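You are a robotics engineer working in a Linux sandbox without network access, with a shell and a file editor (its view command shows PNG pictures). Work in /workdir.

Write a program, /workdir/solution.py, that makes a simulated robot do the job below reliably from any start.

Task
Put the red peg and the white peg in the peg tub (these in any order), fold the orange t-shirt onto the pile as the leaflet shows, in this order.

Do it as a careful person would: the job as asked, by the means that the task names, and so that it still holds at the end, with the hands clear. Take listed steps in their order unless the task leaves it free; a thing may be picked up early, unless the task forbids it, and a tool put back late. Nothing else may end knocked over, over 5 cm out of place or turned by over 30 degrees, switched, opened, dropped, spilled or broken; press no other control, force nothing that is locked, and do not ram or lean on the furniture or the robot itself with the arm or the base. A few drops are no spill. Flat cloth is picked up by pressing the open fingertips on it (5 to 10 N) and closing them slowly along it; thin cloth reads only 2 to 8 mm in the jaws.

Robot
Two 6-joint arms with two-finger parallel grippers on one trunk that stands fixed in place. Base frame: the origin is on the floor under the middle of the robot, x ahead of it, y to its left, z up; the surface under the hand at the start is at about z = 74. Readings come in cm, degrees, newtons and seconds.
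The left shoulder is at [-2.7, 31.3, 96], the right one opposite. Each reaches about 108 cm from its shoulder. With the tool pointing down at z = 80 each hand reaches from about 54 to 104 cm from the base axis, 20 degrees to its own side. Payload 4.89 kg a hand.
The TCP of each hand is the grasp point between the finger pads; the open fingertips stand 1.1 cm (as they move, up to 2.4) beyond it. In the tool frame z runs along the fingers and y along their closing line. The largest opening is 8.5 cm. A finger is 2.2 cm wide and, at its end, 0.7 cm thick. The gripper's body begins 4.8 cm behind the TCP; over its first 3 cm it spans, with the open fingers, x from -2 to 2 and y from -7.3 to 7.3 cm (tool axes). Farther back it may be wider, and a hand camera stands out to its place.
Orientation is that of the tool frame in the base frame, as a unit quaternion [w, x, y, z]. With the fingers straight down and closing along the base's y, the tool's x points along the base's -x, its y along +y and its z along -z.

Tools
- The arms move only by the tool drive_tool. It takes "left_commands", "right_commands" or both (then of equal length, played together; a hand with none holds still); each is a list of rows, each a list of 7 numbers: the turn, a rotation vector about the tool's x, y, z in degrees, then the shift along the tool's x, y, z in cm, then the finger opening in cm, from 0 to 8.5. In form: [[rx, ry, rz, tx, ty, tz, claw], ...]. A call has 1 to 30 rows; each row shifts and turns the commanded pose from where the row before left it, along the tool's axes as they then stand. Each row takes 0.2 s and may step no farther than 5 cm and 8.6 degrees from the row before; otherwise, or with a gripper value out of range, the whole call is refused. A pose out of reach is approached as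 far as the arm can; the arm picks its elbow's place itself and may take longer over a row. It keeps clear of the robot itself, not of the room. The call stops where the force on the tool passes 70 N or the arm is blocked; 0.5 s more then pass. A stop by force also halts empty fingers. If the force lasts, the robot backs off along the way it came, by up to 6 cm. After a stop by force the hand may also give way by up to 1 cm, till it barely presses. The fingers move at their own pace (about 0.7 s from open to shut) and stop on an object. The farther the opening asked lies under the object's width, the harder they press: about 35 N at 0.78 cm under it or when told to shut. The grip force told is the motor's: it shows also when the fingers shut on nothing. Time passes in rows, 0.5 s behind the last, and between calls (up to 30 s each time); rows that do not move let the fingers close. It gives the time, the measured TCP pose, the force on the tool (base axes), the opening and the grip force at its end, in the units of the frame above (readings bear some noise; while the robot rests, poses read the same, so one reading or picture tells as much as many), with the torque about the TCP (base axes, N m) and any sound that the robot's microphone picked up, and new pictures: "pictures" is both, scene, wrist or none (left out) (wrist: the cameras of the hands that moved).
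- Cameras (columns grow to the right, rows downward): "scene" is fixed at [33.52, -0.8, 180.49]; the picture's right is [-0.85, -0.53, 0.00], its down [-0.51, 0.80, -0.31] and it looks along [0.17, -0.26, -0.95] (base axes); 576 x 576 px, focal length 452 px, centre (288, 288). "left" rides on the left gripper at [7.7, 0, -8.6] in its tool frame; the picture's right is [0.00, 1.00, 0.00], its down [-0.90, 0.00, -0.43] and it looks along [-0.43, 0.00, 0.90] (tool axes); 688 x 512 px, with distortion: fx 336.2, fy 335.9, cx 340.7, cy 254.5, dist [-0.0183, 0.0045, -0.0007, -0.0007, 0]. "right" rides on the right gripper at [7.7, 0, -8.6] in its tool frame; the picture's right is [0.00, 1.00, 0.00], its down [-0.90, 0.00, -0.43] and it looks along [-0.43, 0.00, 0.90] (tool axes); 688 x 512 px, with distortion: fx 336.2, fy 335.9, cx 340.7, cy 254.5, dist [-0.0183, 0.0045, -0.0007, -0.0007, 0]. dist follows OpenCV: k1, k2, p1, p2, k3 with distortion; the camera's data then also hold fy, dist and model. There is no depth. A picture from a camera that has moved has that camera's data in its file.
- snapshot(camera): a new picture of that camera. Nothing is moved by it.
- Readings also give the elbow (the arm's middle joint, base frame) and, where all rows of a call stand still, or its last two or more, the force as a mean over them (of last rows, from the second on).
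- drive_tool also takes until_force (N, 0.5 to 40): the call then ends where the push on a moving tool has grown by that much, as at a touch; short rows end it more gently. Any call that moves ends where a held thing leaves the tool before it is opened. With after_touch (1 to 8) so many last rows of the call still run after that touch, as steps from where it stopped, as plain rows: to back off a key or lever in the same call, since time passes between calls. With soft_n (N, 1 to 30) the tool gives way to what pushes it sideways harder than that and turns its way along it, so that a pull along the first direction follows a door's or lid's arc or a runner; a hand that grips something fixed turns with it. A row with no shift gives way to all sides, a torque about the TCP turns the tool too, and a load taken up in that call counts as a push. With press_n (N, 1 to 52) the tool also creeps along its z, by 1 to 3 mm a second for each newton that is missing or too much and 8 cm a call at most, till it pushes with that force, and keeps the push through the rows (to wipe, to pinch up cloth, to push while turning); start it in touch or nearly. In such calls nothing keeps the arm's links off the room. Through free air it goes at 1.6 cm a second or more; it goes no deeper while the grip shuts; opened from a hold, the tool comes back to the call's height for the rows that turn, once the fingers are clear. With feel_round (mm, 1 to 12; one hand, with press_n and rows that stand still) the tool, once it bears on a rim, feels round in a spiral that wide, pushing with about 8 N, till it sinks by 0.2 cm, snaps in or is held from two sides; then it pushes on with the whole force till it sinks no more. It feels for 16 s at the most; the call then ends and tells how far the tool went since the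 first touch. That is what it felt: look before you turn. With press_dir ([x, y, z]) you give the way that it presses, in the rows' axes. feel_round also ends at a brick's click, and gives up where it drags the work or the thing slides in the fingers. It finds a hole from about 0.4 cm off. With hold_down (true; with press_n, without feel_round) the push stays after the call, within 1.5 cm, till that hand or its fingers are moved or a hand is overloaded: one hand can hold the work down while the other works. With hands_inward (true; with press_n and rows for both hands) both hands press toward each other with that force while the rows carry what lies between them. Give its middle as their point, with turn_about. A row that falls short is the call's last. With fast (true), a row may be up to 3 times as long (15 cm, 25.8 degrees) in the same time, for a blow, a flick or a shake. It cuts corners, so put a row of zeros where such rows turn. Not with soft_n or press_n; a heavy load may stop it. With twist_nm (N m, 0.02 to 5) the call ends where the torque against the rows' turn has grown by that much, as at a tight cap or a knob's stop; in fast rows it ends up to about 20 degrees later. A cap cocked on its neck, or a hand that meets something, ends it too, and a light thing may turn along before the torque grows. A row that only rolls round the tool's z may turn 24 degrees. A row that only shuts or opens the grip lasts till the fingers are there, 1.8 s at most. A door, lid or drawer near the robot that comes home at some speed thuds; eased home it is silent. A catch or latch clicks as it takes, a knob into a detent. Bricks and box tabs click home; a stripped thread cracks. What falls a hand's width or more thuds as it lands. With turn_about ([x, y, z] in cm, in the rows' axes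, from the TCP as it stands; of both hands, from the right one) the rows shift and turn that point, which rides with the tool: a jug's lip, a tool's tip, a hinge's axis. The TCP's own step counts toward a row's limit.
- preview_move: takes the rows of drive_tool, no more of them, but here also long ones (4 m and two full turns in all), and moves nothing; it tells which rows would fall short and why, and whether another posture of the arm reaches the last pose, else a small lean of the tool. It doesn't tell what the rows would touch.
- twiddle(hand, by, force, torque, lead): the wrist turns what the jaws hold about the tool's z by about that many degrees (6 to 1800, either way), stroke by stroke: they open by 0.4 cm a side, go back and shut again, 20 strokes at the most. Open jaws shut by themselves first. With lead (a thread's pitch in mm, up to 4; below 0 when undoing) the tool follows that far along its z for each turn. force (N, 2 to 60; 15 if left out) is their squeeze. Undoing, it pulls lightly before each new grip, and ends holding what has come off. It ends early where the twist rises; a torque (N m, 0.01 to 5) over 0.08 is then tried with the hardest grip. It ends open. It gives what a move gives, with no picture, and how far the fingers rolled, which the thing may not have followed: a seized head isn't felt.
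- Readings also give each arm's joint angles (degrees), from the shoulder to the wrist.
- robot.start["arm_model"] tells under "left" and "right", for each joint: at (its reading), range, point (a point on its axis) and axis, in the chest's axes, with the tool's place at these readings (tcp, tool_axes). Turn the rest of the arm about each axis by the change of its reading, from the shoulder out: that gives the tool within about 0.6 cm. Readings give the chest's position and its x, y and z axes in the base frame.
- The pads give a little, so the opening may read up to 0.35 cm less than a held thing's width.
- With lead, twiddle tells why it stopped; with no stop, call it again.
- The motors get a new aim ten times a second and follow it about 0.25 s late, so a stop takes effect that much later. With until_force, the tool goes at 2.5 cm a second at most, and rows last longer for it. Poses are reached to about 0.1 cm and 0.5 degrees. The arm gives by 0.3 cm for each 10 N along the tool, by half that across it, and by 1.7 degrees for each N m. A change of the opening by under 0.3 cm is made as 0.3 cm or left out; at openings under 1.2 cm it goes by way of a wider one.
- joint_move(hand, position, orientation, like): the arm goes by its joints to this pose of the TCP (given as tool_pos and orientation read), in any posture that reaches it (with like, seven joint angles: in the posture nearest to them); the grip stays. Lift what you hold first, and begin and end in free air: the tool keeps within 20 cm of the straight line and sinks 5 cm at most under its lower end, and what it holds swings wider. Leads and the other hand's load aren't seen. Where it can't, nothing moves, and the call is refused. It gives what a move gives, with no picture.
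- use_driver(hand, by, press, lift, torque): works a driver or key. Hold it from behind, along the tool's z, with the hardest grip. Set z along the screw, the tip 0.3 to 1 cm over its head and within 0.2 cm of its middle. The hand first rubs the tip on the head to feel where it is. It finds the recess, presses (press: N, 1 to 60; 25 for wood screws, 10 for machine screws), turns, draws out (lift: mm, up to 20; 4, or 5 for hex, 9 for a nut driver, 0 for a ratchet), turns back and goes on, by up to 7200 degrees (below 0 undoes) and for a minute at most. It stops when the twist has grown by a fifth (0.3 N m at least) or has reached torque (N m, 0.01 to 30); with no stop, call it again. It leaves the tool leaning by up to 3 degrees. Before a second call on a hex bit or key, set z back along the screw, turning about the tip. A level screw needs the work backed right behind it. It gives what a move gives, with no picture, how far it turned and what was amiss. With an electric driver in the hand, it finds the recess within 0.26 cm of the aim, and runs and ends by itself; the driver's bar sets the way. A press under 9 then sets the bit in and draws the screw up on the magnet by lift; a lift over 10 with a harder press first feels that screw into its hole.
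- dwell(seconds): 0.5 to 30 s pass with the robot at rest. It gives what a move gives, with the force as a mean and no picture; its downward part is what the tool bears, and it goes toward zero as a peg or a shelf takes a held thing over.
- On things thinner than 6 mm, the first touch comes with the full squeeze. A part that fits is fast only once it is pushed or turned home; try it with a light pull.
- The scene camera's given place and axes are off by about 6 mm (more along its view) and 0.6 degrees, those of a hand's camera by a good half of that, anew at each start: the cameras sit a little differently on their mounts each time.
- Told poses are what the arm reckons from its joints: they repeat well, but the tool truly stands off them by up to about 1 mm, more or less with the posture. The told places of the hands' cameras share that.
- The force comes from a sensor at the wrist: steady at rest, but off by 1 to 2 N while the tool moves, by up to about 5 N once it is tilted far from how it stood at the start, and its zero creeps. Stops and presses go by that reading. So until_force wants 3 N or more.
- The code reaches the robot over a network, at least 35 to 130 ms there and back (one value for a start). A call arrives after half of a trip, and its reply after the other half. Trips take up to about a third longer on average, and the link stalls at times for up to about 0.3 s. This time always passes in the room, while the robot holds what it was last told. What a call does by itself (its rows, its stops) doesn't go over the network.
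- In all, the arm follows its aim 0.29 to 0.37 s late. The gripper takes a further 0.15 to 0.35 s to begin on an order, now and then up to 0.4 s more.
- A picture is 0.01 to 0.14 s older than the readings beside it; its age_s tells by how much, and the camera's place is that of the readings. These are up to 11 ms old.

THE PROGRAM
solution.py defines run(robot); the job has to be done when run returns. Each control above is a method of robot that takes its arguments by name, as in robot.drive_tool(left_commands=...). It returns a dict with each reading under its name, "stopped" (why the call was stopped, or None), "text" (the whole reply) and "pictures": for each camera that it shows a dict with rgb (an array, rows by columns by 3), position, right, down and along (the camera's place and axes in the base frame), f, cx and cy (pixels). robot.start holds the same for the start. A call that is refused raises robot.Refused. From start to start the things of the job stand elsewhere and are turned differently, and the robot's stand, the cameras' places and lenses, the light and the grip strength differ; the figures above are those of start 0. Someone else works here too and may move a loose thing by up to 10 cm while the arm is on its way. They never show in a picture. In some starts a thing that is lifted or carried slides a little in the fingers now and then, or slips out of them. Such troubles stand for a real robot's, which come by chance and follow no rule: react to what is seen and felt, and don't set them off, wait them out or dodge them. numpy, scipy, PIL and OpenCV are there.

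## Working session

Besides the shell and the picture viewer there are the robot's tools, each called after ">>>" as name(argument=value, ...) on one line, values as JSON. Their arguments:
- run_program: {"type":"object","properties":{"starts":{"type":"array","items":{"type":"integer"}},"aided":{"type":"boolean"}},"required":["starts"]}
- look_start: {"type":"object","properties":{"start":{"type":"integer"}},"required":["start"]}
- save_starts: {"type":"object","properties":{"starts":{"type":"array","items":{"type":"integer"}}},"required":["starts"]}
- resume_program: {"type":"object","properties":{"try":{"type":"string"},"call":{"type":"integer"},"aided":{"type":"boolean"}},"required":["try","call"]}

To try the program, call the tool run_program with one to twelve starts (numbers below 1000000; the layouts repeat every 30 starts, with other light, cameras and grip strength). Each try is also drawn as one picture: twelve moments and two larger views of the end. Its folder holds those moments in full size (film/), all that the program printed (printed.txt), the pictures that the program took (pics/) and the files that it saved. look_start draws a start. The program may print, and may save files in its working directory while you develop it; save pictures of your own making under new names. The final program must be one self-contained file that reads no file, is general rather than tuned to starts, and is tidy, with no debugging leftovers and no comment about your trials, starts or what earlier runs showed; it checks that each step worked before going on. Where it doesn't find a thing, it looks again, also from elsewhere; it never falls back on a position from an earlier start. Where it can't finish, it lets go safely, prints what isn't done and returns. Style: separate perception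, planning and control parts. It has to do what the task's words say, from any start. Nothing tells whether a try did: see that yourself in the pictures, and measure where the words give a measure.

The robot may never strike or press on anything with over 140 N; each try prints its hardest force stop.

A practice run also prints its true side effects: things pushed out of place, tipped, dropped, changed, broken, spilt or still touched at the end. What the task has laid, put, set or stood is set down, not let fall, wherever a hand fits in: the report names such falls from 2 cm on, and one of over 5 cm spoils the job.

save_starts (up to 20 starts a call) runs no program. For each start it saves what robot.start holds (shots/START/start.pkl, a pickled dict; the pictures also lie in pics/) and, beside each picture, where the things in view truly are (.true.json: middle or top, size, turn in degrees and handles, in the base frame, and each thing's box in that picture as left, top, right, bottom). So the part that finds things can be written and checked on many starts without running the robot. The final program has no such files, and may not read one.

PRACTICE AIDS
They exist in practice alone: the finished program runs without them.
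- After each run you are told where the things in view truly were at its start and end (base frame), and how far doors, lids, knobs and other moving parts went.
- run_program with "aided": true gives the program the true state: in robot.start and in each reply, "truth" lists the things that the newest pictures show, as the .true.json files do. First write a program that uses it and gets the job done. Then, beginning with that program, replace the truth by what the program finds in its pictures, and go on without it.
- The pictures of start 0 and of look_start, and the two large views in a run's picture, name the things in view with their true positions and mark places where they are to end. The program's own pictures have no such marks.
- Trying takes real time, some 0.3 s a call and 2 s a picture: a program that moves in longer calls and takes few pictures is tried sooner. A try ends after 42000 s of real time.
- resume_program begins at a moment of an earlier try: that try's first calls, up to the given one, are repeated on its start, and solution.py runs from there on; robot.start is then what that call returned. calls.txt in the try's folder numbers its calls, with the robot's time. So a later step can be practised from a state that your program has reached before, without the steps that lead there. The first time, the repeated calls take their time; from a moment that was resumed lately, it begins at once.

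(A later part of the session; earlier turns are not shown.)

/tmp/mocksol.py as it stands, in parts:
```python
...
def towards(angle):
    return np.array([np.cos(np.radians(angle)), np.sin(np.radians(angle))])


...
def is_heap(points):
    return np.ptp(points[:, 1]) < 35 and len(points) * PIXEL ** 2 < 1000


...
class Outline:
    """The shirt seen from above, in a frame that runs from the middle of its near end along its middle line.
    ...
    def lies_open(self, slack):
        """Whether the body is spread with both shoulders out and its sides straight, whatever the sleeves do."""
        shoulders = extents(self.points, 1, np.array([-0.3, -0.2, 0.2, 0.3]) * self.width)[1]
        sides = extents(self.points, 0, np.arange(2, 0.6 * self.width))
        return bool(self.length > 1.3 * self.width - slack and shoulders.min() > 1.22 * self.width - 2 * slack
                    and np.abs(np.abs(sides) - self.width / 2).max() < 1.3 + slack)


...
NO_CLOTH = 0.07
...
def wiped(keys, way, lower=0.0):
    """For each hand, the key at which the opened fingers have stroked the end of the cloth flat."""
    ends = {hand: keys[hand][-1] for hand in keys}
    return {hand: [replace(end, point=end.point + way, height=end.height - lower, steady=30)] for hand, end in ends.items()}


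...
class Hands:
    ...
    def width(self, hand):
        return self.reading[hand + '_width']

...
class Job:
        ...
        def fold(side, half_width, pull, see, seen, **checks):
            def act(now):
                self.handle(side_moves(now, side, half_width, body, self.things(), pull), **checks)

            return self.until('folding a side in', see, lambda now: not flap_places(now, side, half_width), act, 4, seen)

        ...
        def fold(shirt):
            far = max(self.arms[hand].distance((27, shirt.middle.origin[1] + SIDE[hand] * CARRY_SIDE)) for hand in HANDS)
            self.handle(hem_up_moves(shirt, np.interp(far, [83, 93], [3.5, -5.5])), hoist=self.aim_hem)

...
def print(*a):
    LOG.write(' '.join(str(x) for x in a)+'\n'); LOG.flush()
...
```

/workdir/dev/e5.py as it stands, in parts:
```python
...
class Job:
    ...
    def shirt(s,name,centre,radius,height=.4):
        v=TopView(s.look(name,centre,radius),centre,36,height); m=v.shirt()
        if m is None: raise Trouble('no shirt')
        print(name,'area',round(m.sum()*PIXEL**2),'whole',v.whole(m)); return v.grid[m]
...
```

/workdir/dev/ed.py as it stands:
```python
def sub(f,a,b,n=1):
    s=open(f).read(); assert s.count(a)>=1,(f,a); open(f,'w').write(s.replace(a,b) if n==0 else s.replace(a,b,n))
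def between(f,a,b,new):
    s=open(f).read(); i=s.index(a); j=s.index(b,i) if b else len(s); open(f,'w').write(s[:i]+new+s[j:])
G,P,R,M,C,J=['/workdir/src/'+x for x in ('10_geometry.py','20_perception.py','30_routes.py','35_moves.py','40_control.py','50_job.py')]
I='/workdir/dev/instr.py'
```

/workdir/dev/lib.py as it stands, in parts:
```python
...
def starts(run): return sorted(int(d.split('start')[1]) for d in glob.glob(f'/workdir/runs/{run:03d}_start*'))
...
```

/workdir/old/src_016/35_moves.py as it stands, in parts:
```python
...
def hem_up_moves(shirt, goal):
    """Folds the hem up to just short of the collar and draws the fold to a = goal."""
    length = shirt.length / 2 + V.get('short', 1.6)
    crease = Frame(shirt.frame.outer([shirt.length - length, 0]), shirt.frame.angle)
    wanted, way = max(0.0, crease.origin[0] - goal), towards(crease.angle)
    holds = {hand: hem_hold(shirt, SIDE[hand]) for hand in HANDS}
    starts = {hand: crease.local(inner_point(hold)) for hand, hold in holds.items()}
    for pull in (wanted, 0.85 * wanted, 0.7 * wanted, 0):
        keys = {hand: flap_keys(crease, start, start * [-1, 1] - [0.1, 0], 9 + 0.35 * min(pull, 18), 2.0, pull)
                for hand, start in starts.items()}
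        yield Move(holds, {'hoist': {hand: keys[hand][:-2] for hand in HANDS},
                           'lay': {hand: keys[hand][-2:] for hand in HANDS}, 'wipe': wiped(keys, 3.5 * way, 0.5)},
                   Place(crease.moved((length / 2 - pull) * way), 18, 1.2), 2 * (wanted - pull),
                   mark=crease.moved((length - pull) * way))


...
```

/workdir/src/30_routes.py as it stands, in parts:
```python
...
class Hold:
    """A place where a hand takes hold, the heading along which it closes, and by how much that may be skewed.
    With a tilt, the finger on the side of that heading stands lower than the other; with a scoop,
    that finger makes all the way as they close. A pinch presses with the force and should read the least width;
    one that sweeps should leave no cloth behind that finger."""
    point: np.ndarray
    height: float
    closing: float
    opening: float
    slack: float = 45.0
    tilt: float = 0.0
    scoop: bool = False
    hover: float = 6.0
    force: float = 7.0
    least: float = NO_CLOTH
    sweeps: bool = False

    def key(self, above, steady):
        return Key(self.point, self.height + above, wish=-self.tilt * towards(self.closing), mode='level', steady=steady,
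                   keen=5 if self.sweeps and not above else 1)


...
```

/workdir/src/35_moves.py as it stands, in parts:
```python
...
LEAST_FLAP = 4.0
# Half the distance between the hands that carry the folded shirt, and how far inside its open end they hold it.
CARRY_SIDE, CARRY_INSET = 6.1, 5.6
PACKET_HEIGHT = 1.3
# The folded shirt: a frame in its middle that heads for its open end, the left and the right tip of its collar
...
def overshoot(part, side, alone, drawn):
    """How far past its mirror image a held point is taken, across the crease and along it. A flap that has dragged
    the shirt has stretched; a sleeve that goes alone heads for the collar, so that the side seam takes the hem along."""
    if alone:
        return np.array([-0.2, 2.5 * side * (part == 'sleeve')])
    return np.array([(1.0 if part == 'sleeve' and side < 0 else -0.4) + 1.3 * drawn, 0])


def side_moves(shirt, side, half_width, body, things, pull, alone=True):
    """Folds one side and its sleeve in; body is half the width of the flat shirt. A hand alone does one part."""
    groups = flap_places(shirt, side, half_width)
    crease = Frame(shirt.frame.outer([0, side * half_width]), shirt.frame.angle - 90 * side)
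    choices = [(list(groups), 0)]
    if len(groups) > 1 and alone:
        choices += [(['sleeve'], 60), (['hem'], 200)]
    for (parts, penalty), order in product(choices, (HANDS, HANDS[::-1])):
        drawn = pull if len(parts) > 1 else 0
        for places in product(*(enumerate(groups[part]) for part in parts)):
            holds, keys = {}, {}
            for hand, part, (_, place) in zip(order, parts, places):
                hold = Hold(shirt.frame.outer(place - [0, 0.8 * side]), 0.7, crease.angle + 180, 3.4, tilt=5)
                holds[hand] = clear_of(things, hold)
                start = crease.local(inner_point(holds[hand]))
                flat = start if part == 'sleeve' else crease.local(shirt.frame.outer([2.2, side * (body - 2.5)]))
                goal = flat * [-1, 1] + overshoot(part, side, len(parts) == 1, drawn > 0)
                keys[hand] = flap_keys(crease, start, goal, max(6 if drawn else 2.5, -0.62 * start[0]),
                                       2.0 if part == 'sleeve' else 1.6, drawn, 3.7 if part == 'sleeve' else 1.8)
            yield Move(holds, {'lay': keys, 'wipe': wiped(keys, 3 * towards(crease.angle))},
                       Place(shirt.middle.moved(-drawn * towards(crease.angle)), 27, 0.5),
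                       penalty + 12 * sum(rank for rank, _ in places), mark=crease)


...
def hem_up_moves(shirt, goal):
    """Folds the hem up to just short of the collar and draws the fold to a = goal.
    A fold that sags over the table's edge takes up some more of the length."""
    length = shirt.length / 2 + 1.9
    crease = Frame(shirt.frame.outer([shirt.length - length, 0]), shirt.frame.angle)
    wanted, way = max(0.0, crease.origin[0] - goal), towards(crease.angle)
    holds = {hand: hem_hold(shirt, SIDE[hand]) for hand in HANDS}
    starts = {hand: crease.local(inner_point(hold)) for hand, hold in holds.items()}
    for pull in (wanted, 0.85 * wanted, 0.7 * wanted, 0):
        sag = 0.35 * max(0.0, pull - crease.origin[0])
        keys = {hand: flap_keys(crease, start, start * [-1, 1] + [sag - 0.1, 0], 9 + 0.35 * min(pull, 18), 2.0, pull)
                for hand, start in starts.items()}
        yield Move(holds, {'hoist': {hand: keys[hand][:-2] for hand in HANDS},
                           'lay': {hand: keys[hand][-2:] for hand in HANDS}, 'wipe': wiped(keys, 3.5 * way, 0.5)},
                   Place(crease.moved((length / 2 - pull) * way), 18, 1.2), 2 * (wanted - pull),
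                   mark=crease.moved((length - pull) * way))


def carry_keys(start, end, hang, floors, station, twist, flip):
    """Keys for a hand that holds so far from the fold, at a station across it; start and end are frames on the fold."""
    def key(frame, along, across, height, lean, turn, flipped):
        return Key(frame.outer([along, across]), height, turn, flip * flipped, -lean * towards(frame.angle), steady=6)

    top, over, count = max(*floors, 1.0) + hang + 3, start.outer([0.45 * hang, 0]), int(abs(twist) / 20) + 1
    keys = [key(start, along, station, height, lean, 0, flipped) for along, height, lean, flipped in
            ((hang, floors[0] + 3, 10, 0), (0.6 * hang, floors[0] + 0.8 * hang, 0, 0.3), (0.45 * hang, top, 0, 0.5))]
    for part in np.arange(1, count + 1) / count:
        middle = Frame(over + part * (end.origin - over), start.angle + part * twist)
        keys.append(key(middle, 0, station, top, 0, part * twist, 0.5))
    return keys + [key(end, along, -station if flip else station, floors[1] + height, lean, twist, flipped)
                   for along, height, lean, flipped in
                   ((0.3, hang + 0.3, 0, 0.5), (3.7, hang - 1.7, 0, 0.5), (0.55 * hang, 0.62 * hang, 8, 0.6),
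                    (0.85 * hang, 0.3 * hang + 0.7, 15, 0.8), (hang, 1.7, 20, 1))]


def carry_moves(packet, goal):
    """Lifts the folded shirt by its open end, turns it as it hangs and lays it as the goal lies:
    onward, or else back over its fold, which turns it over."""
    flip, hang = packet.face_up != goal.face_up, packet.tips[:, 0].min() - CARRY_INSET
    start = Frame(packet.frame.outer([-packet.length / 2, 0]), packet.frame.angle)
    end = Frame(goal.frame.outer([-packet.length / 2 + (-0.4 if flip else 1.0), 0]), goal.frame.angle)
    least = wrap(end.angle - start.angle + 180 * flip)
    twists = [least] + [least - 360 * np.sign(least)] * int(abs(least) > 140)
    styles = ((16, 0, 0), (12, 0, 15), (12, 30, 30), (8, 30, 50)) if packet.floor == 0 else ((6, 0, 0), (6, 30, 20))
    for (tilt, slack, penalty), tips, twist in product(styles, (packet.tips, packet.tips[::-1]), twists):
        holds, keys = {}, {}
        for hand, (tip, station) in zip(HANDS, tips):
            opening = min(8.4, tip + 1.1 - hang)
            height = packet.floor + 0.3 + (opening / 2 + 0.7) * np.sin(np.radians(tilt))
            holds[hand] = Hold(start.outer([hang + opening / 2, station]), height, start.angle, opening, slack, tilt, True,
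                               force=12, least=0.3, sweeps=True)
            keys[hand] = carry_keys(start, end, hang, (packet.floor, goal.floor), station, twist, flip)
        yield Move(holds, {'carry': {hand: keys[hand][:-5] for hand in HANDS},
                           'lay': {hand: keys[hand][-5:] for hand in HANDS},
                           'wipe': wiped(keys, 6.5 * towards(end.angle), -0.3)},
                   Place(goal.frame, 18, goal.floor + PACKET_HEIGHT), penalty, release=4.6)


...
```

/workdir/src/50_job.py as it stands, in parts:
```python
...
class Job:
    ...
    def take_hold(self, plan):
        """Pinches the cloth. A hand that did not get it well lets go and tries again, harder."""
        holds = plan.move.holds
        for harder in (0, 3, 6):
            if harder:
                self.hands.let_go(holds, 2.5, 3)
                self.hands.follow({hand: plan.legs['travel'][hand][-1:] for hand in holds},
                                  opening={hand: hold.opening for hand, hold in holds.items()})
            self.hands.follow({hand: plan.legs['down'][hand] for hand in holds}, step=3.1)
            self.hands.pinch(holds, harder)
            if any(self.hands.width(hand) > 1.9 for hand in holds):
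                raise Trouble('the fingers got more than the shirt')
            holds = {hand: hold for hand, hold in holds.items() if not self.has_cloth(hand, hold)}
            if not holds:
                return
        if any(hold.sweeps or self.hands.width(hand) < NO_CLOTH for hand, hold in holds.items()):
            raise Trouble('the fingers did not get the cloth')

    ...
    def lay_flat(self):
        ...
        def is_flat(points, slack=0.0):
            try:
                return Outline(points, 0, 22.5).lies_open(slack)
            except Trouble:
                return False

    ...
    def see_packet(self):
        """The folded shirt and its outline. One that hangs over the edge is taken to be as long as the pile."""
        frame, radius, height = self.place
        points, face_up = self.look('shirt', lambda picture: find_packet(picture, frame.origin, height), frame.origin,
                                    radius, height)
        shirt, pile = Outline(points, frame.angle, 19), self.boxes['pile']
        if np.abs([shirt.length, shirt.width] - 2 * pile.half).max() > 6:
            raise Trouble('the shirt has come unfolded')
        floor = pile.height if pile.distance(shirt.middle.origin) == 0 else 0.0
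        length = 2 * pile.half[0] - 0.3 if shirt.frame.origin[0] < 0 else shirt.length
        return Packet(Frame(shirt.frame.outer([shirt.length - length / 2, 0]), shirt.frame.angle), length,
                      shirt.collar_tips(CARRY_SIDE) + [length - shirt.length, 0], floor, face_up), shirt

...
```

```bash
cd /workdir; for d in runs/017_*; do echo "== $d $(grep -h ^LAYOUT $d/log.txt | cut -c1-12)"; grep -hE '^(MEAS s[456]|AIM|Not done)' $d/log.txt | cut -c1-200; done; cat /tmp/a3.py; cat /tmp/a5.py
```

```text
== runs/017_start270 LAYOUT 0 {} 
MEAS s4 [2.4, 29.4] 1.3 len 43.6 
AIM [27.2, 29.9] 1.3 shift [1.6, 0.2]
MEAS s4 [4.8, 30.1] -0.2 len 23.8 
MEAS s5 up False floor 0.0 at [16.7, 30.1] -0.3 off goal [1.3, 0.4] -1.6 len 23.8 tips [[23.7, 6.2], [23.7, -6.0]] 
MEAS s5 up True floor 0.0 at [31.0, 40.3] 100.7 off goal [0.3, -1.1] 10.2 len 23.4 tips [[23.3, 6.1], [22.5, -6.1]] 
MEAS s5 up True floor 4.2 at [15.0, -5.4] 56.6 off goal [0.7, 3.0] 51.6 len 28.1 tips [[27.1, 6.2], [24.2, -6.0]] misfit 6.4 ['its size is not that of the pile', 'its edges are off those of the pile',
Not done: fold the shirt onto the pile (the shirt has come unfolded).
== runs/017_start271 LAYOUT 1 {} 
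== runs/017_start272 LAYOUT 2 {} 
MEAS s4 [0.3, 10.3] 5.1 len 43.4 
AIM [18.1, 11.9] 5.1 shift [1.4, -1.4]
MEAS s4 [-2.0, 8.1] 7.2 len 21.9 
MEAS s5 up False floor 0.0 at [8.7, 9.5] 6.8 off goal [2.2, -1.6] 1.6 len 22.1 tips [[22.2, 5.8], [22.0, -6.4]] 
MEAS s5 up True floor 4.2 at [15.5, -10.5] 4.8 off goal [0.8, 0.3] -0.6 len 20.5 tips [[19.6, 6.2], [20.3, -6.0]] misfit 1.8 [] 
== runs/017_start273 LAYOUT 3 {} 
MEAS s4 [1.0, 13.1] 2.6 len 42.8 
AIM [17.8, 13.8] 2.6 shift [0.5, -0.6]
MEAS s4 [-1.9, 12.2] 2.9 len 21.1 
MEAS s5 up False floor 0.0 at [8.6, 12.8] 3.0 off goal [2.4, -0.6] 0.4 len 21.2 tips [[22.5, 5.6], [22.4, -6.6]] 
MEAS s5 up True floor 4.2 at [15.0, -10.2] 8.3 off goal [0.8, 1.0] 0.7 len 22.0 tips [[21.7, 6.2], [21.9, -6.0]] misfit 1.4 [] 
== runs/017_start274 LAYOUT 4 {} 
MEAS s4 [2.8, 24.6] 0.0 len 43.0 
AIM [26.9, 24.6] 0.0 shift [2.6, 0.0]
MEAS s4 [5.2, 24.2] -0.7 len 23.3 
MEAS s5 up False floor 0.0 at [16.9, 24.0] -1.1 off goal [1.7, -0.6] -1.1 len 23.5 tips [[23.3, 6.3], [23.3, -5.9]] 
MEAS s5 up False floor 0.0 at [18.0, 23.9] -1.2 off goal [2.8, -0.7] -1.2 len 22.6 tips [[22.1, 6.5], [22.5, -5.7]] 
MEAS s5 up True floor 0.0 at [25.7, 21.7] 104.7 off goal [-0.2, 0.4] -0.3 len 21.5 tips [[21.3, 5.8], [21.3, -6.4]] 
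MEAS s5 up True floor 4.2 at [16.0, -10.9] 4.8 off goal [0.2, -0.8] 0.7 len 22.1 tips [[21.5, 5.8], [21.9, -6.4]] misfit 1.0 [] 
== runs/017_start275 LAYOUT 5 {} 
MEAS s4 [1.6, 23.6] 5.2 len 44.2 
AIM [24.1, 25.6] 5.2 shift [1.6, 0.9]
MEAS s4 [0.9, 24.0] 5.7 len 24.5 
MEAS s5 up False floor 0.0 at [13.1, 25.1] 4.9 off goal [1.0, 0.5] -0.2 len 24.7 tips [[24.5, 6.3], [24.6, -5.9]] 
Not done: fold the shirt onto the pile (the shirt has come unfolded).
== runs/017_start276 LAYOUT 6 {} 
MEAS s4 [1.8, 24.2] -0.1 len 44.6 
AIM [27.7, 24.2] -0.1 shift [2.4, 0.2]
MEAS s4 [5.6, 24.3] -0.2 len 23.8 
MEAS s5 up False floor 0.0 at [17.4, 24.2] -0.6 off goal [1.8, 0.0] -0.5 len 24.0 tips [[23.8, 6.3], [23.5, -5.9]] 
MEAS s5 up True floor 0.0 at [30.2, 21.0] 106.0 off goal [-1.0, 0.1] 1.0 len 22.3 tips [[21.0, 5.8], [22.1, -6.4]] 
MEAS s5 up True floor 4.2 at [14.4, -10.8] 2.5 off goal [-0.9, -0.5] 1.2 len 21.7 tips [[21.5, 6.1], [21.5, -6.1]] misfit 1.5 [] 
== runs/017_start277 LAYOUT 7 {} 
MEAS s4 [1.5, 12.0] -1.3 len 42.7 
AIM [18.2, 11.6] -1.3 shift [1.5, -0.3]
MEAS s4 [-2.2, 12.2] -2.4 len 21.5 
MEAS s5 up False floor 0.0 at [8.5, 11.8] -3.7 off goal [2.0, 0.0] -2.4 len 21.6 tips [[21.6, 5.6], [22.2, -6.6]] 
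MEAS s5 up True floor 4.2 at [13.5, -8.9] 3.5 off goal [-0.6, 0.5] 2.6 len 21.5 tips [[21.4, 6.2], [20.9, -6.0]] misfit 1.4 [] 
== runs/017_start278 LAYOUT 8 {} 
MEAS s4 [3.0, 24.8] -2.9 len 42.8 
AIM [26.0, 23.6] -2.9 shift [-0.1, -0.3]
MEAS s4 [4.7, 23.7] -1.2 len 22.5 
MEAS s5 up False floor 0.0 at [16.0, 23.5] -0.2 off goal [1.6, -0.6] 2.7 len 22.4 tips [[21.9, 6.6], [21.5, -5.6]] 
MEAS s5 up True floor 0.0 at [16.6, 14.9] 103.2 off goal [-1.2, -0.3] -1.8 len 19.8 tips [[19.6, 5.7], [19.4, -6.5]] 
MEAS s5 up True floor 4.2 at [16.4, -8.9] -0.7 off goal [0.6, 1.2] -5.0 len 20.3 tips [[19.6, 5.7], [20.0, -6.5]] misfit 1.7 [] 
== runs/017_start279 LAYOUT 9 {} 
MEAS s4 [1.3, 10.7] -0.3 len 43.6 
AIM [21.2, 10.6] -0.3 shift [1.3, -0.3]
MEAS s4 [-0.3, 10.4] -0.7 len 22.6 
MEAS s5 up False floor 0.0 at [10.9, 10.3] -0.3 off goal [1.6, -0.4] 0.0 len 22.8 tips [[22.2, 6.0], [21.9, -6.2]] 
MEAS s5 up True floor 4.2 at [14.6, -10.3] -0.8 off goal [-0.4, 0.4] -1.2 len 20.9 tips [[19.9, 6.3], [20.8, -5.9]] misfit 1.4 [] 
== runs/017_start280 LAYOUT 10 {}
MEAS s4 [2.3, 22.9] 4.9 len 43.7 
AIM [18.2, 24.3] 4.9 shift [1.0, 0.2]
MEAS s4 [-0.6, 25.4] -3.3 len 22.8 
MEAS s5 up False floor 0.0 at [10.8, 24.7] -3.4 off goal [4.5, 1.1] -8.3 len 22.9 tips [[21.9, 6.0], [21.2, -6.2]] 
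MEAS s5 up True floor 0.0 at [14.1, 19.3] -85.8 off goal [0.7, 0.1] 4.7 len 20.6 tips [[19.2, 6.1], [20.4, -6.1]] 
MEAS s5 up True floor 4.2 at [13.6, -8.9] 4.3 off goal [0.6, -0.1] 1.2 len 19.9 tips [[19.2, 6.4], [19.8, -5.8]] misfit 1.6 [] 
== runs/017_start281 LAYOUT 11 {}
MEAS s4 [1.4, 10.5] 1.5 len 42.7 
AIM [20.0, 11.0] 1.5 shift [1.0, 0.3]
MEAS s4 [-1.2, 11.4] -0.1 len 22.8 
MEAS s5 up False floor 0.0 at [10.2, 11.4] 0.3 off goal [1.8, 0.6] -1.2 len 22.9 tips [[22.0, 5.7], [21.7, -6.5]] 
MEAS s5 up True floor 4.2 at [14.4, -12.8] 7.2 off goal [-0.4, -1.2] 4.3 len 21.6 tips [[21.0, 6.6], [21.4, -5.6]] misfit 1.8 [] 
from lib import *
import re
for run in (12,13,14):
  for s in starts(run):
    log=open(f'/workdir/runs/{run:03d}_start{s}/log.txt').read()
    for m in re.finditer(r"picture (\d+) s[56]x0 (left|right)\n   truth s.x0 (\{.*\})\n(?:   picture .*\n   truth.*\n)?  t=.*press_n.*\n",log):
        line=m[0].split('\n')[-2]
        H={h:(eval(v),float(w)) for h,v,w in re.findall(r'([lr]):(\[.*?\]) w=([-\d.]+)',line)}
        if len(H)<2: continue
        T=eval(m[3]); L,R=np.array(H['l'][0][:2]),np.array(H['r'][0][:2])
        if H['l'][0][2]>2: continue
        mid=(L+R)/2; F=Frame(mid,heading(L-R)-90); sw=False
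        if F.local(np.array(T['centre'][:2]))[0]>0: F=Frame(mid,F.angle+180); sw=True
        r=lambda x:np.round(F.local(np.array(x)[...,:2]),1).tolist()
        hem=sorted(r(T['own_corners'][:2]),key=lambda p:-p[1]); w=[H['l'][1],H['r'][1]][::-1 if sw else 1]
        up=re.findall(r'MEAS s[56] up (\w+)',log[:m.start()])
        rest=log[m.end():]; nx=re.search(r't=.*',rest)[0]; w2=[float(x) for x in re.findall(r' w=([-\d.]+)',nx)][::-1 if sw else 1]
        print(run,s,m[1],'up' if up and up[-1]=='True' else 'dn','hem L,R',hem,'w',w,'next',w2)
from lib import *
import re
for run in (16,17):
  for s in starts(run):
    log=open(f'/workdir/runs/{run:03d}_start{s}/log.txt').read()
    m=re.search(r'AIM \[([-\d.]+), ([-\d.]+)\] ([-\d.]+) shift (\[([-\d.]+), ([-\d.]+)\]|False)',log)
    if not m: continue
    F=Frame(np.array([float(m[1]),float(m[2])]),float(m[3])); sh=np.array([float(m[5]),float(m[6])]) if m[5] else np.zeros(2)
    F=Frame(F.origin+sh,F.angle)
    rest=log[m.end():]
    lay=re.search(r't=.*?l:(\[.*?\]).*?r:(\[.*?\])',rest); L,R=eval(lay[1]),eval(lay[2])
    tr=lambda t:eval(re.search(r'truth '+t+r' (\{.*\})',rest)[1])
    pre=eval(re.findall(r'truth s4 (\{.*\})',log[:m.start()])[-1]); x0=eval(re.findall(r'truth s4x0 (\{.*\})',log[:m.start()])[-1]); x1=eval(re.findall(r'truth s4x1 (\{.*\})',log[:m.start()])[-1])
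    try: a=tr('s4x2'); b=tr('s4')
    except Exception: continue
    M=re.search(r'MEAS s5 .*?at (\[.*?\]) ([-\d.]+).*len ([\d.]+) tips (\[\[.*?\]\])',rest)
    if not M: continue
    G=Frame(np.array(eval(M[1])),float(M[2])); tips=np.array(eval(M[4])); ln=float(M[3])
    r=lambda x:np.round(F.local(np.array(x)[...,:2])[...,0],1).tolist()
    fold=G.outer([-ln/2,0])
    S=re.findall(r'MEAS s4 .* len ([\d.]+)',log[:m.start()])[-1]
    print(run,s,'L',S,'a',round(F.origin[0],1),'neck@aim',r(pre['neck']),'hem@aim-hand','hands',r([R,L]),'wiped hem',r(a['own_corners'][:2]),'final hem',r(b['own_corners'][:2]),'neck',r(b['neck']),'fold',r(fold),'P',ln,'tips',np.round(tips[:,0]+r(fold),1))
```

```bash
cd /workdir; cat > /tmp/e18.py <<'EOF'
from ed import *
# A
sub(J,"return Outline(points, 0, 22.5).lies_open(slack)","return not is_heap(points) and Outline(points, 0, 22.5).lies_open(slack)")
sub(M,"    choices = [(list(groups), 0)]\n","    choices = [(list(groups), 0)] if groups else []\n")
# C
sub(M,'''    """How far past its mirror image a held point is taken, across the crease and along it. A flap that has dragged
    the shirt has stretched; a sleeve that goes alone heads for the collar, so that the side seam takes the hem along."""''',
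'''    """How far past its mirror image a held point is taken, across the crease and along it.
    A sleeve that goes alone heads for the collar, so that the side seam takes the hem along."""''')
sub(M,"np.array([(1.0 if part == 'sleeve' and side < 0 else -0.4) + 1.3 * drawn, 0])","np.array([1.0 if part == 'sleeve' and side < 0 and not drawn else -0.4, 0])")
sub(M,"penalty + 12 * sum(rank for rank, _ in places)","penalty + 9 * sum(rank ** 2 for rank, _ in places)")
# sag
sub(M,'''    """Folds the hem up to just short of the collar and draws the fold to a = goal.
    A fold that sags over the table's edge takes up some more of the length."""''','''    """Folds the hem up to just short of the collar and draws the fold to a = goal."""''')
sub(M,"        sag = 0.35 * max(0.0, pull - crease.origin[0])\n","")
sub(M,"start * [-1, 1] + [sag - 0.1, 0]","start * [-1, 1] - [0.1, 0]")
EOF
dev/py /tmp/e18.py; grep -n "CARRY_INSET" src/*
```

```text
src/35_moves.py:14:CARRY_SIDE, CARRY_INSET = 6.1, 5.6
src/35_moves.py:226:    flip, hang = packet.face_up != goal.face_up, packet.tips[:, 0].min() - CARRY_INSET
```

```bash
cd /workdir; cat > /tmp/e18b.py <<'EOF'
from ed import *
sub(M,'''# Half the distance between the hands that carry the folded shirt, and how far inside its open end they hold it.
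CARRY_SIDE, CARRY_INSET = 6.1, 5.6
''','''# Half the distance between the hands that carry the folded shirt. They hold it so far from the fold, which is
# well inside the hem, but within these bounds from the collar's tips.
CARRY_SIDE, CARRY_HANG, CARRY_INSETS = 6.1, 16.8, (5.6, 7.7)
''')
sub(M,'''    """Keys for a hand that holds so far from the fold, at a station across it; start and end are frames on the fold."""''',
'''    """Keys for a hand that holds so far from the fold, at a station across it; start and end are frames on the fold.
    A shirt that is turned over is drawn on a little at last, which straightens it."""''')
sub(M,"(hang, 1.7, 20, 1))]","(hang + 1.5 * flip, 1.7, 20, 1))]")
sub(M,'''    flip, hang = packet.face_up != goal.face_up, packet.tips[:, 0].min() - CARRY_INSET
''','''    flip, (near_tip, far_tip) = packet.face_up != goal.face_up, sorted(packet.tips[:, 0])
    hang = min(max(CARRY_HANG, far_tip - CARRY_INSETS[1]), near_tip - CARRY_INSETS[0])
''')
sub(M,"(-0.4 if flip else 1.0)","(-1.2 if flip else 1.0)")
sub(M,"wiped(keys, 6.5 * towards(end.angle), -0.3)","wiped(keys, (near_tip + 0.9 - hang) * towards(end.angle), -0.3)")
sub(M,"force=12, least=0.3, sweeps=True","force=12, least=0.5, sweeps=True")
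EOF
dev/py /tmp/e18b.py
cat > /tmp/w.py <<'EOF'
from lib import *
import re
for run in (14,15,16,17):
  for s in starts(run):
    log=open(f'/workdir/runs/{run:03d}_start{s}/log.txt').read()
    out=[]
    for m in re.finditer(r"picture (\d+) s[56]x0 (left|right)\n   truth s.x0 (\{.*\})\n(?:   picture .*\n   truth.*\n)?  t=.*press_n.*\n",log):
        line=m[0].split('\n')[-2]
        H={h:(eval(v),float(w)) for h,v,w in re.findall(r'([lr]):(\[.*?\]) w=([-\d.]+)',line)}
        up=re.findall(r'MEAS s[56] up (\w+) floor ([\d.]+)',log[:m.start()])
        out.append((up[-1][0][0]+up[-1][1][0] if up else '',[H[h][1] for h in H]))
    print(run,s,out)
EOF
dev/py /tmp/w.py
```

```text
14 180 [('F0', [0.69, 0.36]), ('F0', [0.59, 0.63]), ('F4', [0.4, 0.43])]
14 181 [('F0', [0.44, 0.32]), ('F4', [0.61, 0.47]), ('F4', [0.76, 0.47]), ('F4', [0.72, 0.44]), ('F4', [0.36, 0.65])]
14 182 [('F0', [0.84, 0.81]), ('T4', [0.68, 0.81])]
14 184 [('F0', [0.77, 0.68]), ('T4', [0.71, 0.68])]
14 186 [('F0', [0.85, 0.85]), ('T0', [0.75, 0.75])]
14 187 [('F0', [0.12, 0.32]), ('F0', [0.48, 0.65])]
14 190 [('F0', [0.68, 0.76]), ('F0', [0.49, 0.76]), ('F4', [0.36, 0.56]), ('F4', [0.43, 0.68]), ('T0', [0.52, 0.36])]
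14 193 [('F0', [0.72, 0.75]), ('T0', [0.68, 0.64])]
14 194 [('F0', [0.39, 0.44]), ('F4', [0.44, 0.16])]
14 197 [('F0', [0.47, 0.71]), ('F0', [0.78, 0.78])]
14 205 [('F0', [0.67, 0.48]), ('T4', [0.55, 0.48])]
14 209 [('F0', [0.76, 0.68])]
15 210 [('F0', [0.61, 0.53]), ('F0', [0.84, 0.71]), ('F4', [0.76, 0.44]), ('F0', [0.88, 0.71]), ('F4', [0.71, 0.61])]
15 211 [('F0', [0.84, 0.68]), ('T4', [0.72, 0.72])]
15 212 [('F0', [0.7, 0.81]), ('T4', [0.7, 2.44]), ('T4', [2.59]), ('T4', [2.29])]
15 214 [('F0', [0.77, 0.77])]
15 217 [('F0', [0.7, 0.74]), ('F0', [0.62])]
15 220 [('F0', [0.68, 0.64]), ('F0', [0.36]), ('F4', [0.8, 0.76]), ('F4', [0.84, 0.68]), ('F4', [0.76, 0.8]), ('F4', [0.6, 0.4])]
15 222 [('F0', [1.16, 0.65]), ('T0', [0.65, 0.84])]
15 227 [('F0', [0.84, 0.88]), ('F0', [0.88, 0.88])]
15 230 [('F0', [0.76, 0.72])]
15 235 []
15 236 [('F0', [0.64, 0.68]), ('F0', [0.79, 0.64])]
15 239 [('F0', [0.65, 0.8]), ('T4', [2.93, 0.49]), ('T4', [2.74]), ('T4', [4.56])]
16 243 [('F0', [0.41, 0.41]), ('T4', [0.51, 0.68]), ('T4', [0.43])]
16 245 [('F0', [0.91, 0.48]), ('F0', [0.77]), ('T0', [0.77, 0.77])]
16 246 []
16 248 [('F0', [0.84, 1.19]), ('T0', [0.92, 0.81])]
16 249 [('F0', [0.84, 0.59])]
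16 254 [('F0', [0.94, 0.86]), ('T0', [0.97, 0.97])]
16 256 [('F0', [1.69, 1.09])]
16 258 [('F0', [0.69, 0.76])]
16 260 [('F0', [0.76, 0.95]), ('T0', [0.79, 0.95])]
16 262 [('F0', [0.8, 0.8]), ('T0', [0.97, 0.8])]
16 263 [('F0', [0.72, 0.64])]
16 267 [('F0', [0.99, 0.84]), ('T0', [0.87, 0.93])]
17 270 [('F0', [0.78, 0.63]), ('T0', [0.67, 0.7]), ('T4', [0.85, 0.18]), ('T4', [0.85, 0.3]), ('T4', [0.81])]
17 271 []
17 272 [('F0', [0.67, 0.8])]
17 273 [('F0', [0.8, 0.67])]
17 274 [('F0', [2.0, 0.73]), ('F0', [1.2, 0.81]), ('T0', [0.88, 0.88])]
17 275 [('F0', [0.72, 0.44])]
17 276 [('F0', [0.7, 0.66]), ('T0', [0.82, 0.86])]
17 277 [('F0', [0.84, 0.84])]
17 278 [('F0', [0.71, 0.61]), ('T0', [0.99, 0.95])]
17 279 [('F0', [0.84, 0.84])]
17 280 [('F0', [0.88, 0.8]), ('T0', [0.84, 1.08])]
17 281 [('F0', [0.8, 0.44])]
```

```bash
cd /workdir; dev/py /tmp/a5.py | cut -c1-260
```

```text
16 243 L 42.7 a 18.4 neck@aim -0.0 hem@aim-hand hands [-6.1, -5.8] wiped hem [-5.1, -2.9] final hem [-5.1, -3.1] neck -0.0 fold -21.8 P 23.0 tips [ 0.1 -0.5]
16 245 L 43.3 a 24.7 neck@aim -1.7 hem@aim-hand hands [-6.4, -6.6] wiped hem [-2.1, -2.4] final hem [-2.2, -2.5] neck -1.6 fold -22.5 P 22.3 tips [-0.3 -0.9]
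16 246 L 43.5 a 29.1 neck@aim -1.2 hem@aim-hand hands [-7.0, -6.1] wiped hem [-4.3, -4.2] final hem [-4.4, -4.3] neck -1.2 fold -24.5 P 23.9 tips [-0.8 -0.8]
16 248 L 43.7 a 26.0 neck@aim -0.7 hem@aim-hand hands [-6.4, -6.2] wiped hem [-3.0, -3.6] final hem [-3.2, -3.6] neck -0.6 fold -23.3 P 23.6 tips [ 0.1 -0.1]
16 249 L 43.0 a 21.6 neck@aim -1.3 hem@aim-hand hands [-6.3, -6.7] wiped hem [-4.4, -2.7] final hem [-4.5, -2.6] neck -1.2 fold -23.0 P 22.7 tips [-0.2 -0.4]
16 254 L 43.5 a 24.1 neck@aim -0.6 hem@aim-hand hands [-6.0, -5.8] wiped hem [-3.1, -3.3] final hem [-3.1, -3.3] neck -0.5 fold -22.7 P 23.1 tips [0.2 0. ]
16 256 L 41.8 a 27.7 neck@aim -1.1 hem@aim-hand hands [-6.0, -6.2] wiped hem [-2.2, -1.4] final hem [-2.3, -1.5] neck -0.9 fold -22.3 P 22.4 tips [ 0.  -0.5]
16 258 L 43.0 a 19.9 neck@aim -0.6 hem@aim-hand hands [-6.3, -5.7] wiped hem [-5.2, -4.2] final hem [-5.2, -4.2] neck -0.6 fold -23.0 P 22.3 tips [-1.1 -1. ]
16 260 L 43.4 a 27.8 neck@aim -1.3 hem@aim-hand hands [-5.5, -6.5] wiped hem [-2.6, -4.1] final hem [-2.6, -4.1] neck -1.1 fold -23.1 P 23.7 tips [0.5 0.1]
16 262 L 43.2 a 27.4 neck@aim -0.7 hem@aim-hand hands [-6.3, -6.3] wiped hem [-1.7, -2.7] final hem [-1.8, -2.8] neck -0.7 fold -22.2 P 22.4 tips [ 0.1 -0.1]
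16 263 L 42.7 a 26.8 neck@aim -1.1 hem@aim-hand hands [-6.5, -6.0] wiped hem [-3.5, -1.4] final hem [-3.6, -1.4] neck -1.0 fold -22.7 P 22.7 tips [-0.5 -0.2]
16 267 L 43.6 a 25.4 neck@aim -1.2 hem@aim-hand hands [-6.6, -6.4] wiped hem [-3.3, -4.1] final hem [-3.4, -4.1] neck -1.2 fold -23.0 P 22.8 tips [-0.4 -0.5]
17 270 L 43.6 a 28.8 neck@aim -0.7 hem@aim-hand hands [-7.1, -6.9] wiped hem [-5.3, -4.7] final hem [-5.3, -4.8] neck -0.7 fold -24.0 P 23.8 tips [-0.3 -0.3]
17 272 L 43.4 a 19.5 neck@aim -0.9 hem@aim-hand hands [-4.4, -4.4] wiped hem [-1.9, -2.8] final hem [-2.0, -2.8] neck -0.5 fold -21.9 P 22.1 tips [0.3 0.1]
17 273 L 42.8 a 18.3 neck@aim -0.7 hem@aim-hand hands [-4.3, -4.6] wiped hem [0.2, -1.0] final hem [0.1, -0.7] neck -0.3 fold -20.3 P 21.2 tips [2.2 2.1]
17 274 L 43.0 a 29.5 neck@aim -1.6 hem@aim-hand hands [-6.8, -6.8] wiped hem [-5.0, -4.8] final hem [-5.0, -4.8] neck -1.4 fold -24.3 P 23.5 tips [-1. -1.]
17 275 L 44.2 a 25.7 neck@aim -1.5 hem@aim-hand hands [-6.9, -6.3] wiped hem [-7.9, -5.4] final hem [-7.9, -5.4] neck -1.3 fold -25.0 P 24.7 tips [-0.5 -0.4]
17 276 L 44.6 a 30.1 neck@aim -1.9 hem@aim-hand hands [-7.1, -6.9] wiped hem [-5.3, -4.5] final hem [-5.3, -4.5] neck -1.9 fold -24.7 P 24.0 tips [-0.9 -1.2]
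17 277 L 42.7 a 19.7 neck@aim -1.7 hem@aim-hand hands [-4.3, -5.2] wiped hem [-1.7, -2.2] final hem [-1.7, -2.2] neck -0.8 fold -22.0 P 21.6 tips [-0.4  0.2]
17 278 L 42.8 a 25.9 neck@aim -0.7 hem@aim-hand hands [-8.1, -6.3] wiped hem [-3.1, -3.0] final hem [-2.4, -2.9] neck -0.6 fold -21.1 P 22.4 tips [0.8 0.4]
17 279 L 43.6 a 22.5 neck@aim -1.0 hem@aim-hand hands [-5.6, -6.6] wiped hem [-3.2, -3.0] final hem [-3.2, -3.0] neck -0.8 fold -23.0 P 22.8 tips [-0.8 -1.1]
17 280 L 43.7 a 19.2 neck@aim -1.2 hem@aim-hand hands [-5.1, -5.3] wiped hem [-1.3, 0.1] final hem [-1.4, 0.5] neck 1.5 fold -19.7 P 22.9 tips [2.2 1.5]
17 281 L 42.7 a 21.0 neck@aim -0.5 hem@aim-hand hands [-5.8, -5.1] wiped hem [-3.9, -2.6] final hem [-3.9, -2.6] neck -0.3 fold -22.2 P 22.9 tips [-0.2 -0.5]
```

```bash
cd /workdir; cat > /tmp/e18c.py <<'EOF'
from ed import *
sub(M,'''# Half the distance between the hands that carry the folded shirt. They hold it so far from the fold, which is
# well inside the hem, but within these bounds from the collar's tips.
CARRY_SIDE, CARRY_HANG, CARRY_INSETS = 6.1, 16.8, (5.6, 7.7)
''','''# Half the distance between the hands that carry the folded shirt, and how far inside its collar they hold it
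# so as to have the hem too.
CARRY_SIDE, CARRY_INSET = 6.1, 7.0
''')
sub(M,'''    flip, (near_tip, far_tip) = packet.face_up != goal.face_up, sorted(packet.tips[:, 0])
    hang = min(max(CARRY_HANG, far_tip - CARRY_INSETS[1]), near_tip - CARRY_INSETS[0])
''','''    flip, hang = packet.face_up != goal.face_up, packet.tips[:, 0].min() - CARRY_INSET
''')
sub(M,"wiped(keys, (near_tip + 0.9 - hang) * towards(end.angle), -0.3)","wiped(keys, (CARRY_INSET + 0.9) * towards(end.angle), -0.3)")
sub(M,"force=12, least=0.5, sweeps=True","force=12, least=0.3, most=1.9 if packet.floor else 2.6, sweeps=True")
sub(R,"A pinch presses with the force and should read the least width;\n    one that sweeps should leave no cloth behind that finger.","A pinch presses with the force and should read a width from\n    least to most; one that sweeps should leave no cloth behind that finger.")
sub(R,"    least: float = NO_CLOTH\n","    least: float = NO_CLOTH\n    most: float = 1.9\n")
sub(J,"if any(self.hands.width(hand) > 1.9 for hand in holds):","if any(self.hands.width(hand) > hold.most for hand, hold in holds.items()):")
sub(J,"length = 2 * pile.half[0] - 0.3 if","length = 2 * pile.half[0] + 0.6 if")
sub(J,"is taken to be as long as the pile.","is taken to be about as long as the pile.")
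EOF
dev/py /tmp/e18c.py; sed -n '/^def carry_keys/,/^def halfway/p' src/35_moves.py; cat dev/mock2.py | head -150
```

```text
def carry_keys(start, end, hang, floors, station, twist, flip):
    """Keys for a hand that holds so far from the fold, at a station across it; start and end are frames on the fold.
    A shirt that is turned over is drawn on a little at last, which straightens it."""
    def key(frame, along, across, height, lean, turn, flipped):
        return Key(frame.outer([along, across]), height, turn, flip * flipped, -lean * towards(frame.angle), steady=6)

    top, over, count = max(*floors, 1.0) + hang + 3, start.outer([0.45 * hang, 0]), int(abs(twist) / 20) + 1
    keys = [key(start, along, station, height, lean, 0, flipped) for along, height, lean, flipped in
            ((hang, floors[0] + 3, 10, 0), (0.6 * hang, floors[0] + 0.8 * hang, 0, 0.3), (0.45 * hang, top, 0, 0.5))]
    for part in np.arange(1, count + 1) / count:
        middle = Frame(over + part * (end.origin - over), start.angle + part * twist)
        keys.append(key(middle, 0, station, top, 0, part * twist, 0.5))
    return keys + [key(end, along, -station if flip else station, floors[1] + height, lean, twist, flipped)
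                   for along, height, lean, flipped in
                   ((0.3, hang + 0.3, 0, 0.5), (3.7, hang - 1.7, 0, 0.5), (0.55 * hang, 0.62 * hang, 8, 0.6),
                    (0.85 * hang, 0.3 * hang + 0.7, 15, 0.8), (hang + 1.5 * flip, 1.7, 20, 1))]


def carry_moves(packet, goal):
    """Lifts the folded shirt by its open end, turns it as it hangs and lays it as the goal lies:
    onward, or else back over its fold, which turns it over."""
    flip, hang = packet.face_up != goal.face_up, packet.tips[:, 0].min() - CARRY_INSET
    start = Frame(packet.frame.outer([-packet.length / 2, 0]), packet.frame.angle)
    end = Frame(goal.frame.outer([-packet.length / 2 + (-1.2 if flip else 1.0), 0]), goal.frame.angle)
    least = wrap(end.angle - start.angle + 180 * flip)
    twists = [least] + [least - 360 * np.sign(least)] * int(abs(least) > 140)
    styles = ((16, 0, 0), (12, 0, 15), (12, 30, 30), (8, 30, 50)) if packet.floor == 0 else ((6, 0, 0), (6, 30, 20))
    for (tilt, slack, penalty), tips, twist in product(styles, (packet.tips, packet.tips[::-1]), twists):
        holds, keys = {}, {}
        for hand, (tip, station) in zip(HANDS, tips):
            opening = min(8.4, tip + 1.1 - hang)
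            height = packet.floor + 0.3 + (opening / 2 + 0.7) * np.sin(np.radians(tilt))
            holds[hand] = Hold(start.outer([hang + opening / 2, station]), height, start.angle, opening, slack, tilt, True,
                               force=12, least=0.3, most=1.9 if packet.floor else 2.6, sweeps=True)
            keys[hand] = carry_keys(start, end, hang, (packet.floor, goal.floor), station, twist, flip)
        yield Move(holds, {'carry': {hand: keys[hand][:-5] for hand in HANDS},
                           'lay': {hand: keys[hand][-5:] for hand in HANDS},
                           'wipe': wiped(keys, (CARRY_INSET + 0.9) * towards(end.angle), -0.3)},
                   Place(goal.frame, 18, goal.floor + PACKET_HEIGHT), penalty, release=4.6)


def halfway_places(packet, arms, things):
"kinematic mock with drawn pictures"
import sys,pickle,json,numpy as np,os,cv2,time
sys.path.insert(0,'/workdir/dev')
from scipy.spatial.transform import Rotation as Rot
from ortho import project
import arm
LL=pickle.load(open('/workdir/dev/layouts.pkl','rb'))
HALF=[(0,15.75),(24.7,15.75),(24.3,19.7),(32.3,23.3),(38.2,13),(42,4.3),(40.7,0)]
STRIP=[(0,9.4),(39.5,9.4),(42,4.3),(40.7,0)]
def sym(h,g=None): return np.array(h+[(a,-b) for a,b in (g or h)[::-1]],float)
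class Mock:
    class Refused(Exception): pass
    def __init__(s,i,M):
        s.start=pickle.load(open(f'/workdir/shots/{i}/start.pkl','rb')); s.l=l=LL[i%30]; T=l['T']; s.M=M; s.i=i; s.st=dict(s.start); Frame=M['Frame']
        s.F=Frame(l['u']*l['a0']+l['v']*l['b0'],l['th']); fr=lambda o,d=0:Frame(np.array(o['centre'][:2]),o['yaw']+d)
        s.pile=fr(T['pile'],90); s.tub=fr(T['peg tub']) if 'peg tub' in T else Frame(s.F.outer([42,-4]),l['th']-95)
        s.pegs={c:[fr(T[c+' peg']) if c+' peg' in T else Frame(s.pile.outer([d,0]),s.pile.angle+80),5.5] for c,d in (('red',-3),('white',4))}
        A,B=[np.array(c[:2]) for c in T['orange t-shirt']['own_corners'][2:]]; d=(A-B)/20.5; n=np.array([-d[1],d[0]])
        s.shirt=np.array([A+2*d+n,A+2*d-n,(A+B)/2-9*n,B-2*d-n,B-2*d+n,(A+B)/2+9*n]); s.z=.8; s.sides=[HALF,HALF]
    def preview_move(s,**k): return dict(text='every row is in reach')
    def planned(s,p,job): s.job=job
    def done(s,p,H):
        M=s.M; tag=M['SHORT'].get(M['TAG'][0],M['TAG'][0]); R=p.move.result.frame; R=M['Frame'](R.outer([-{'s1':10*('spread' in p.legs),'s2':20,'s3':21,'s3t':21,'s4':11.2,'s5':11.2,'s6':11.2}.get(tag,0),0]),R.angle); out=lambda q:H.frame.outer(R.outer(q)); s.z=.5
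        if tag=='peg':
            h,=p.move.holds; c=min(s.pegs,key=lambda c:np.linalg.norm(s.pegs[c][0].origin-H.frame.outer(p.move.holds[h].point)))
            s.pegs[c]=[M['Frame'](out([0,0]),s.tub.angle),1.7]; s.z=.8
        elif tag=='s1':
            if 'spread' in p.legs: s.shirt=out(sym([(1.5,15.5),(0,14.5),(1,0)][::-1]+[(11,16),(16,22),(18,20),(17,0)]))
            else: s.shirt=s.shirt-s.shirt.mean(0)+out([0,0])
        elif tag=='s2': s.shirt=out(sym(HALF))
        elif tag=='s3':
            P=[R.local(k.point) for k in p.move.holds.values()]; side=int(s.sides[1] is not HALF and not getattr(s,'part',0)==-1)
            k=0 if side else 1
            if len(P)==1 and not getattr(s,'part',0):
                s.sides[k]=[(0,9.4),(10,9.4),(22,15),(24.3,17.7),(32.3,21.3),(38.2,13),(42,4.3),(40.7,0)] if P[0][0]<8 else [(0,5),(1.5,15.2),(6,15),(24,9.6),(39.5,9.4),(42,4.3),(40.7,0)]; s.part=-1 if k else 1
            else: s.sides[k]=STRIP if len(P)==2 else [(0,9.4),(16,11.4),(30,9.4),(39.5,9.4),(42,4.3),(40.7,0)]; s.part=0
            s.shirt=out(sym(*s.sides))
        elif tag=='s3t': s.sides=[x if x is HALF else STRIP for x in s.sides]; s.shirt=out(sym(*s.sides))
        elif tag=='s4': s.shirt=out(sym([(0,9.6),(20,9.6),(22.5,4.3),(21.2,0)])); s.z=1.3
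        elif tag in('s5','s6'):
            d=np.array(eval(os.environ.get('OFF','0,0')))*(tag=='s5'); s.shirt=out(d+sym([(0,9.6),(20,9.6),(22.5,4.3),(21.2,0)])); s.z=p.move.result.height
            if s.z>4 or M['V'].get('early',True): s.cat=out(d+sym([(0,3),(9,4)]))
    def drive_tool(s,**k):
        s.st=dict(s.st); n=0; M=s.M; tr={}
        for h in ('left','right'):
            q=s.st[h+'_orientation']; p=np.array(s.st[h+'_tool_pos']);R=Rot.from_quat([*q[1:],q[0]]).as_matrix(); m=3 if k.get('fast') else 1
            rows=k.get(h+'_commands') or [[0]*6+[s.st[h+'_width']]]*len(k.get('left_commands') or k['right_commands']); n=len(rows); assert 1<=n<=30; tr[h]=[]
            for r in rows:
                assert np.linalg.norm(r[:3])<=8.6*m and np.linalg.norm(r[3:6])<=5*m and 0<=r[6]<=8.5,r
                p=p+R@r[3:6];R=R@Rot.from_rotvec(r[:3],degrees=True).as_matrix(); tr[h].append((p,R))
            q=Rot.from_matrix(R).as_quat(); s.st[h+'_tool_pos']=p.round(2).tolist(); s.st[h+'_orientation']=[q[3],*q[:3]]; s.st[h+'_width']=1.8 if r[6]==.8 else max(.4,r[6])
        for a,b in zip(tr['left'],tr['right']):
            A,B=arm.chain('left',*a),arm.chain('right',*b); g=arm.gap(A,B) if np.linalg.norm(a[0]-b[0])<45 else (99,)
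            if g[0]<.8 or max(A['D'],B['D'])>81.2 or min(A['D'],B['D'])<19 or max(abs(A['roll']),abs(B['roll']))>172: print('  layout',s.i,M['TAG'][0],'t',round(s.st['time'],1),'gap',np.round(g,1),[(round(c['D'],1),round(c['roll'])) for c in (A,B)]); break
        s.st['time']+=n*.2+.6; s.st['stopped']=None; s.st['text']=''
        return s.st
    def snapshot(s,camera):
        p=dict(s.start['pictures'][camera]); M=s.M
        if camera!='scene':
            q=s.st[camera+'_orientation']; R=Rot.from_quat([*q[1:],q[0]]).as_matrix()
            p.update(position=np.array(s.st[camera+'_tool_pos'])+R@[7.7,0,-8.6],right=R[:,1],down=R@[-.9026,0,-.4306],along=R@[-.4306,0,.9026])
        im=np.full_like(p['rgb'],(170,170,170)); q={k:v for k,v in p.items() if k!='dist'}
        def draw(poly,z,col):
            P=np.column_stack([poly,[74+z]*len(poly)]); P=np.concatenate([np.linspace(a,b,30) for a,b in zip(P,np.roll(P,-1,0))])
            P=P[(P-p['position'])@np.array(p['along'])>3]
            if len(P): cv2.fillPoly(im,[np.int32(project(q,P)*8)],col,cv2.LINE_AA,3)
        box=lambda a,b:np.array([[a,b],[a,-b],[-a,-b],[-a,b]])
        draw(s.F.outer(box(42,65)+[42,20]),0,(160,190,160)); draw(s.pile.outer(box(10.65,8.9)),4.2,(50,90,170)); draw(s.tub.outer(box(7,5.5)),5,(220,190,40))
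        draw(s.shirt,s.z,(220,120,50))
        if hasattr(s,'cat'): draw(s.cat,s.z,(230,225,220))
        for c,(f,z) in s.pegs.items(): draw(f.outer(M['PEG_OUTLINE']),z,(200,40,40) if c=='red' else (240,240,235))
        p['rgb']=im
        if os.environ.get('PICS'): cv2.imwrite(f"m{M['NPIC'][0]+1:03d}.png",im[...,::-1])
        return dict(s.st,pictures={camera:p})
for i in sys.argv[1:]:
    os.makedirs(f'/tmp/mock/{i}',exist_ok=True); os.chdir(f'/tmp/mock/{i}'); t=time.time()
    M={'__name__':'__main__'}; exec(compile(open('/tmp/mocksol.py').read(),'/tmp/mocksol.py','exec'),M); M['V'].update(eval(os.environ.get('V','{}')))
    m=Mock(int(i),M); M['MOCK'].append(m); M['run'](m); log=open('log.txt').read().splitlines()
    plans=' '.join(w[1]+':'+(w[4]+('/'+w[6] if float(w[6]) else '') if w[3]=='cost' else 'NONE')+(f'({w[-1]})' if float(w[-1][:-1])>8 else '') for w in (l.split() for l in log if l.startswith('   plan')))
    print(i,'t',round(m.st['time']),'cpu',round(time.time()-t),plans,*['\n     '+l for l in log if not l.startswith((' ','AIM','MEAS','PILE','PEG','LAYOUT','END'))],*(['\n'+l for l in log[-8:]] if any('Traceback' in l for l in log) else []),flush=True)
```

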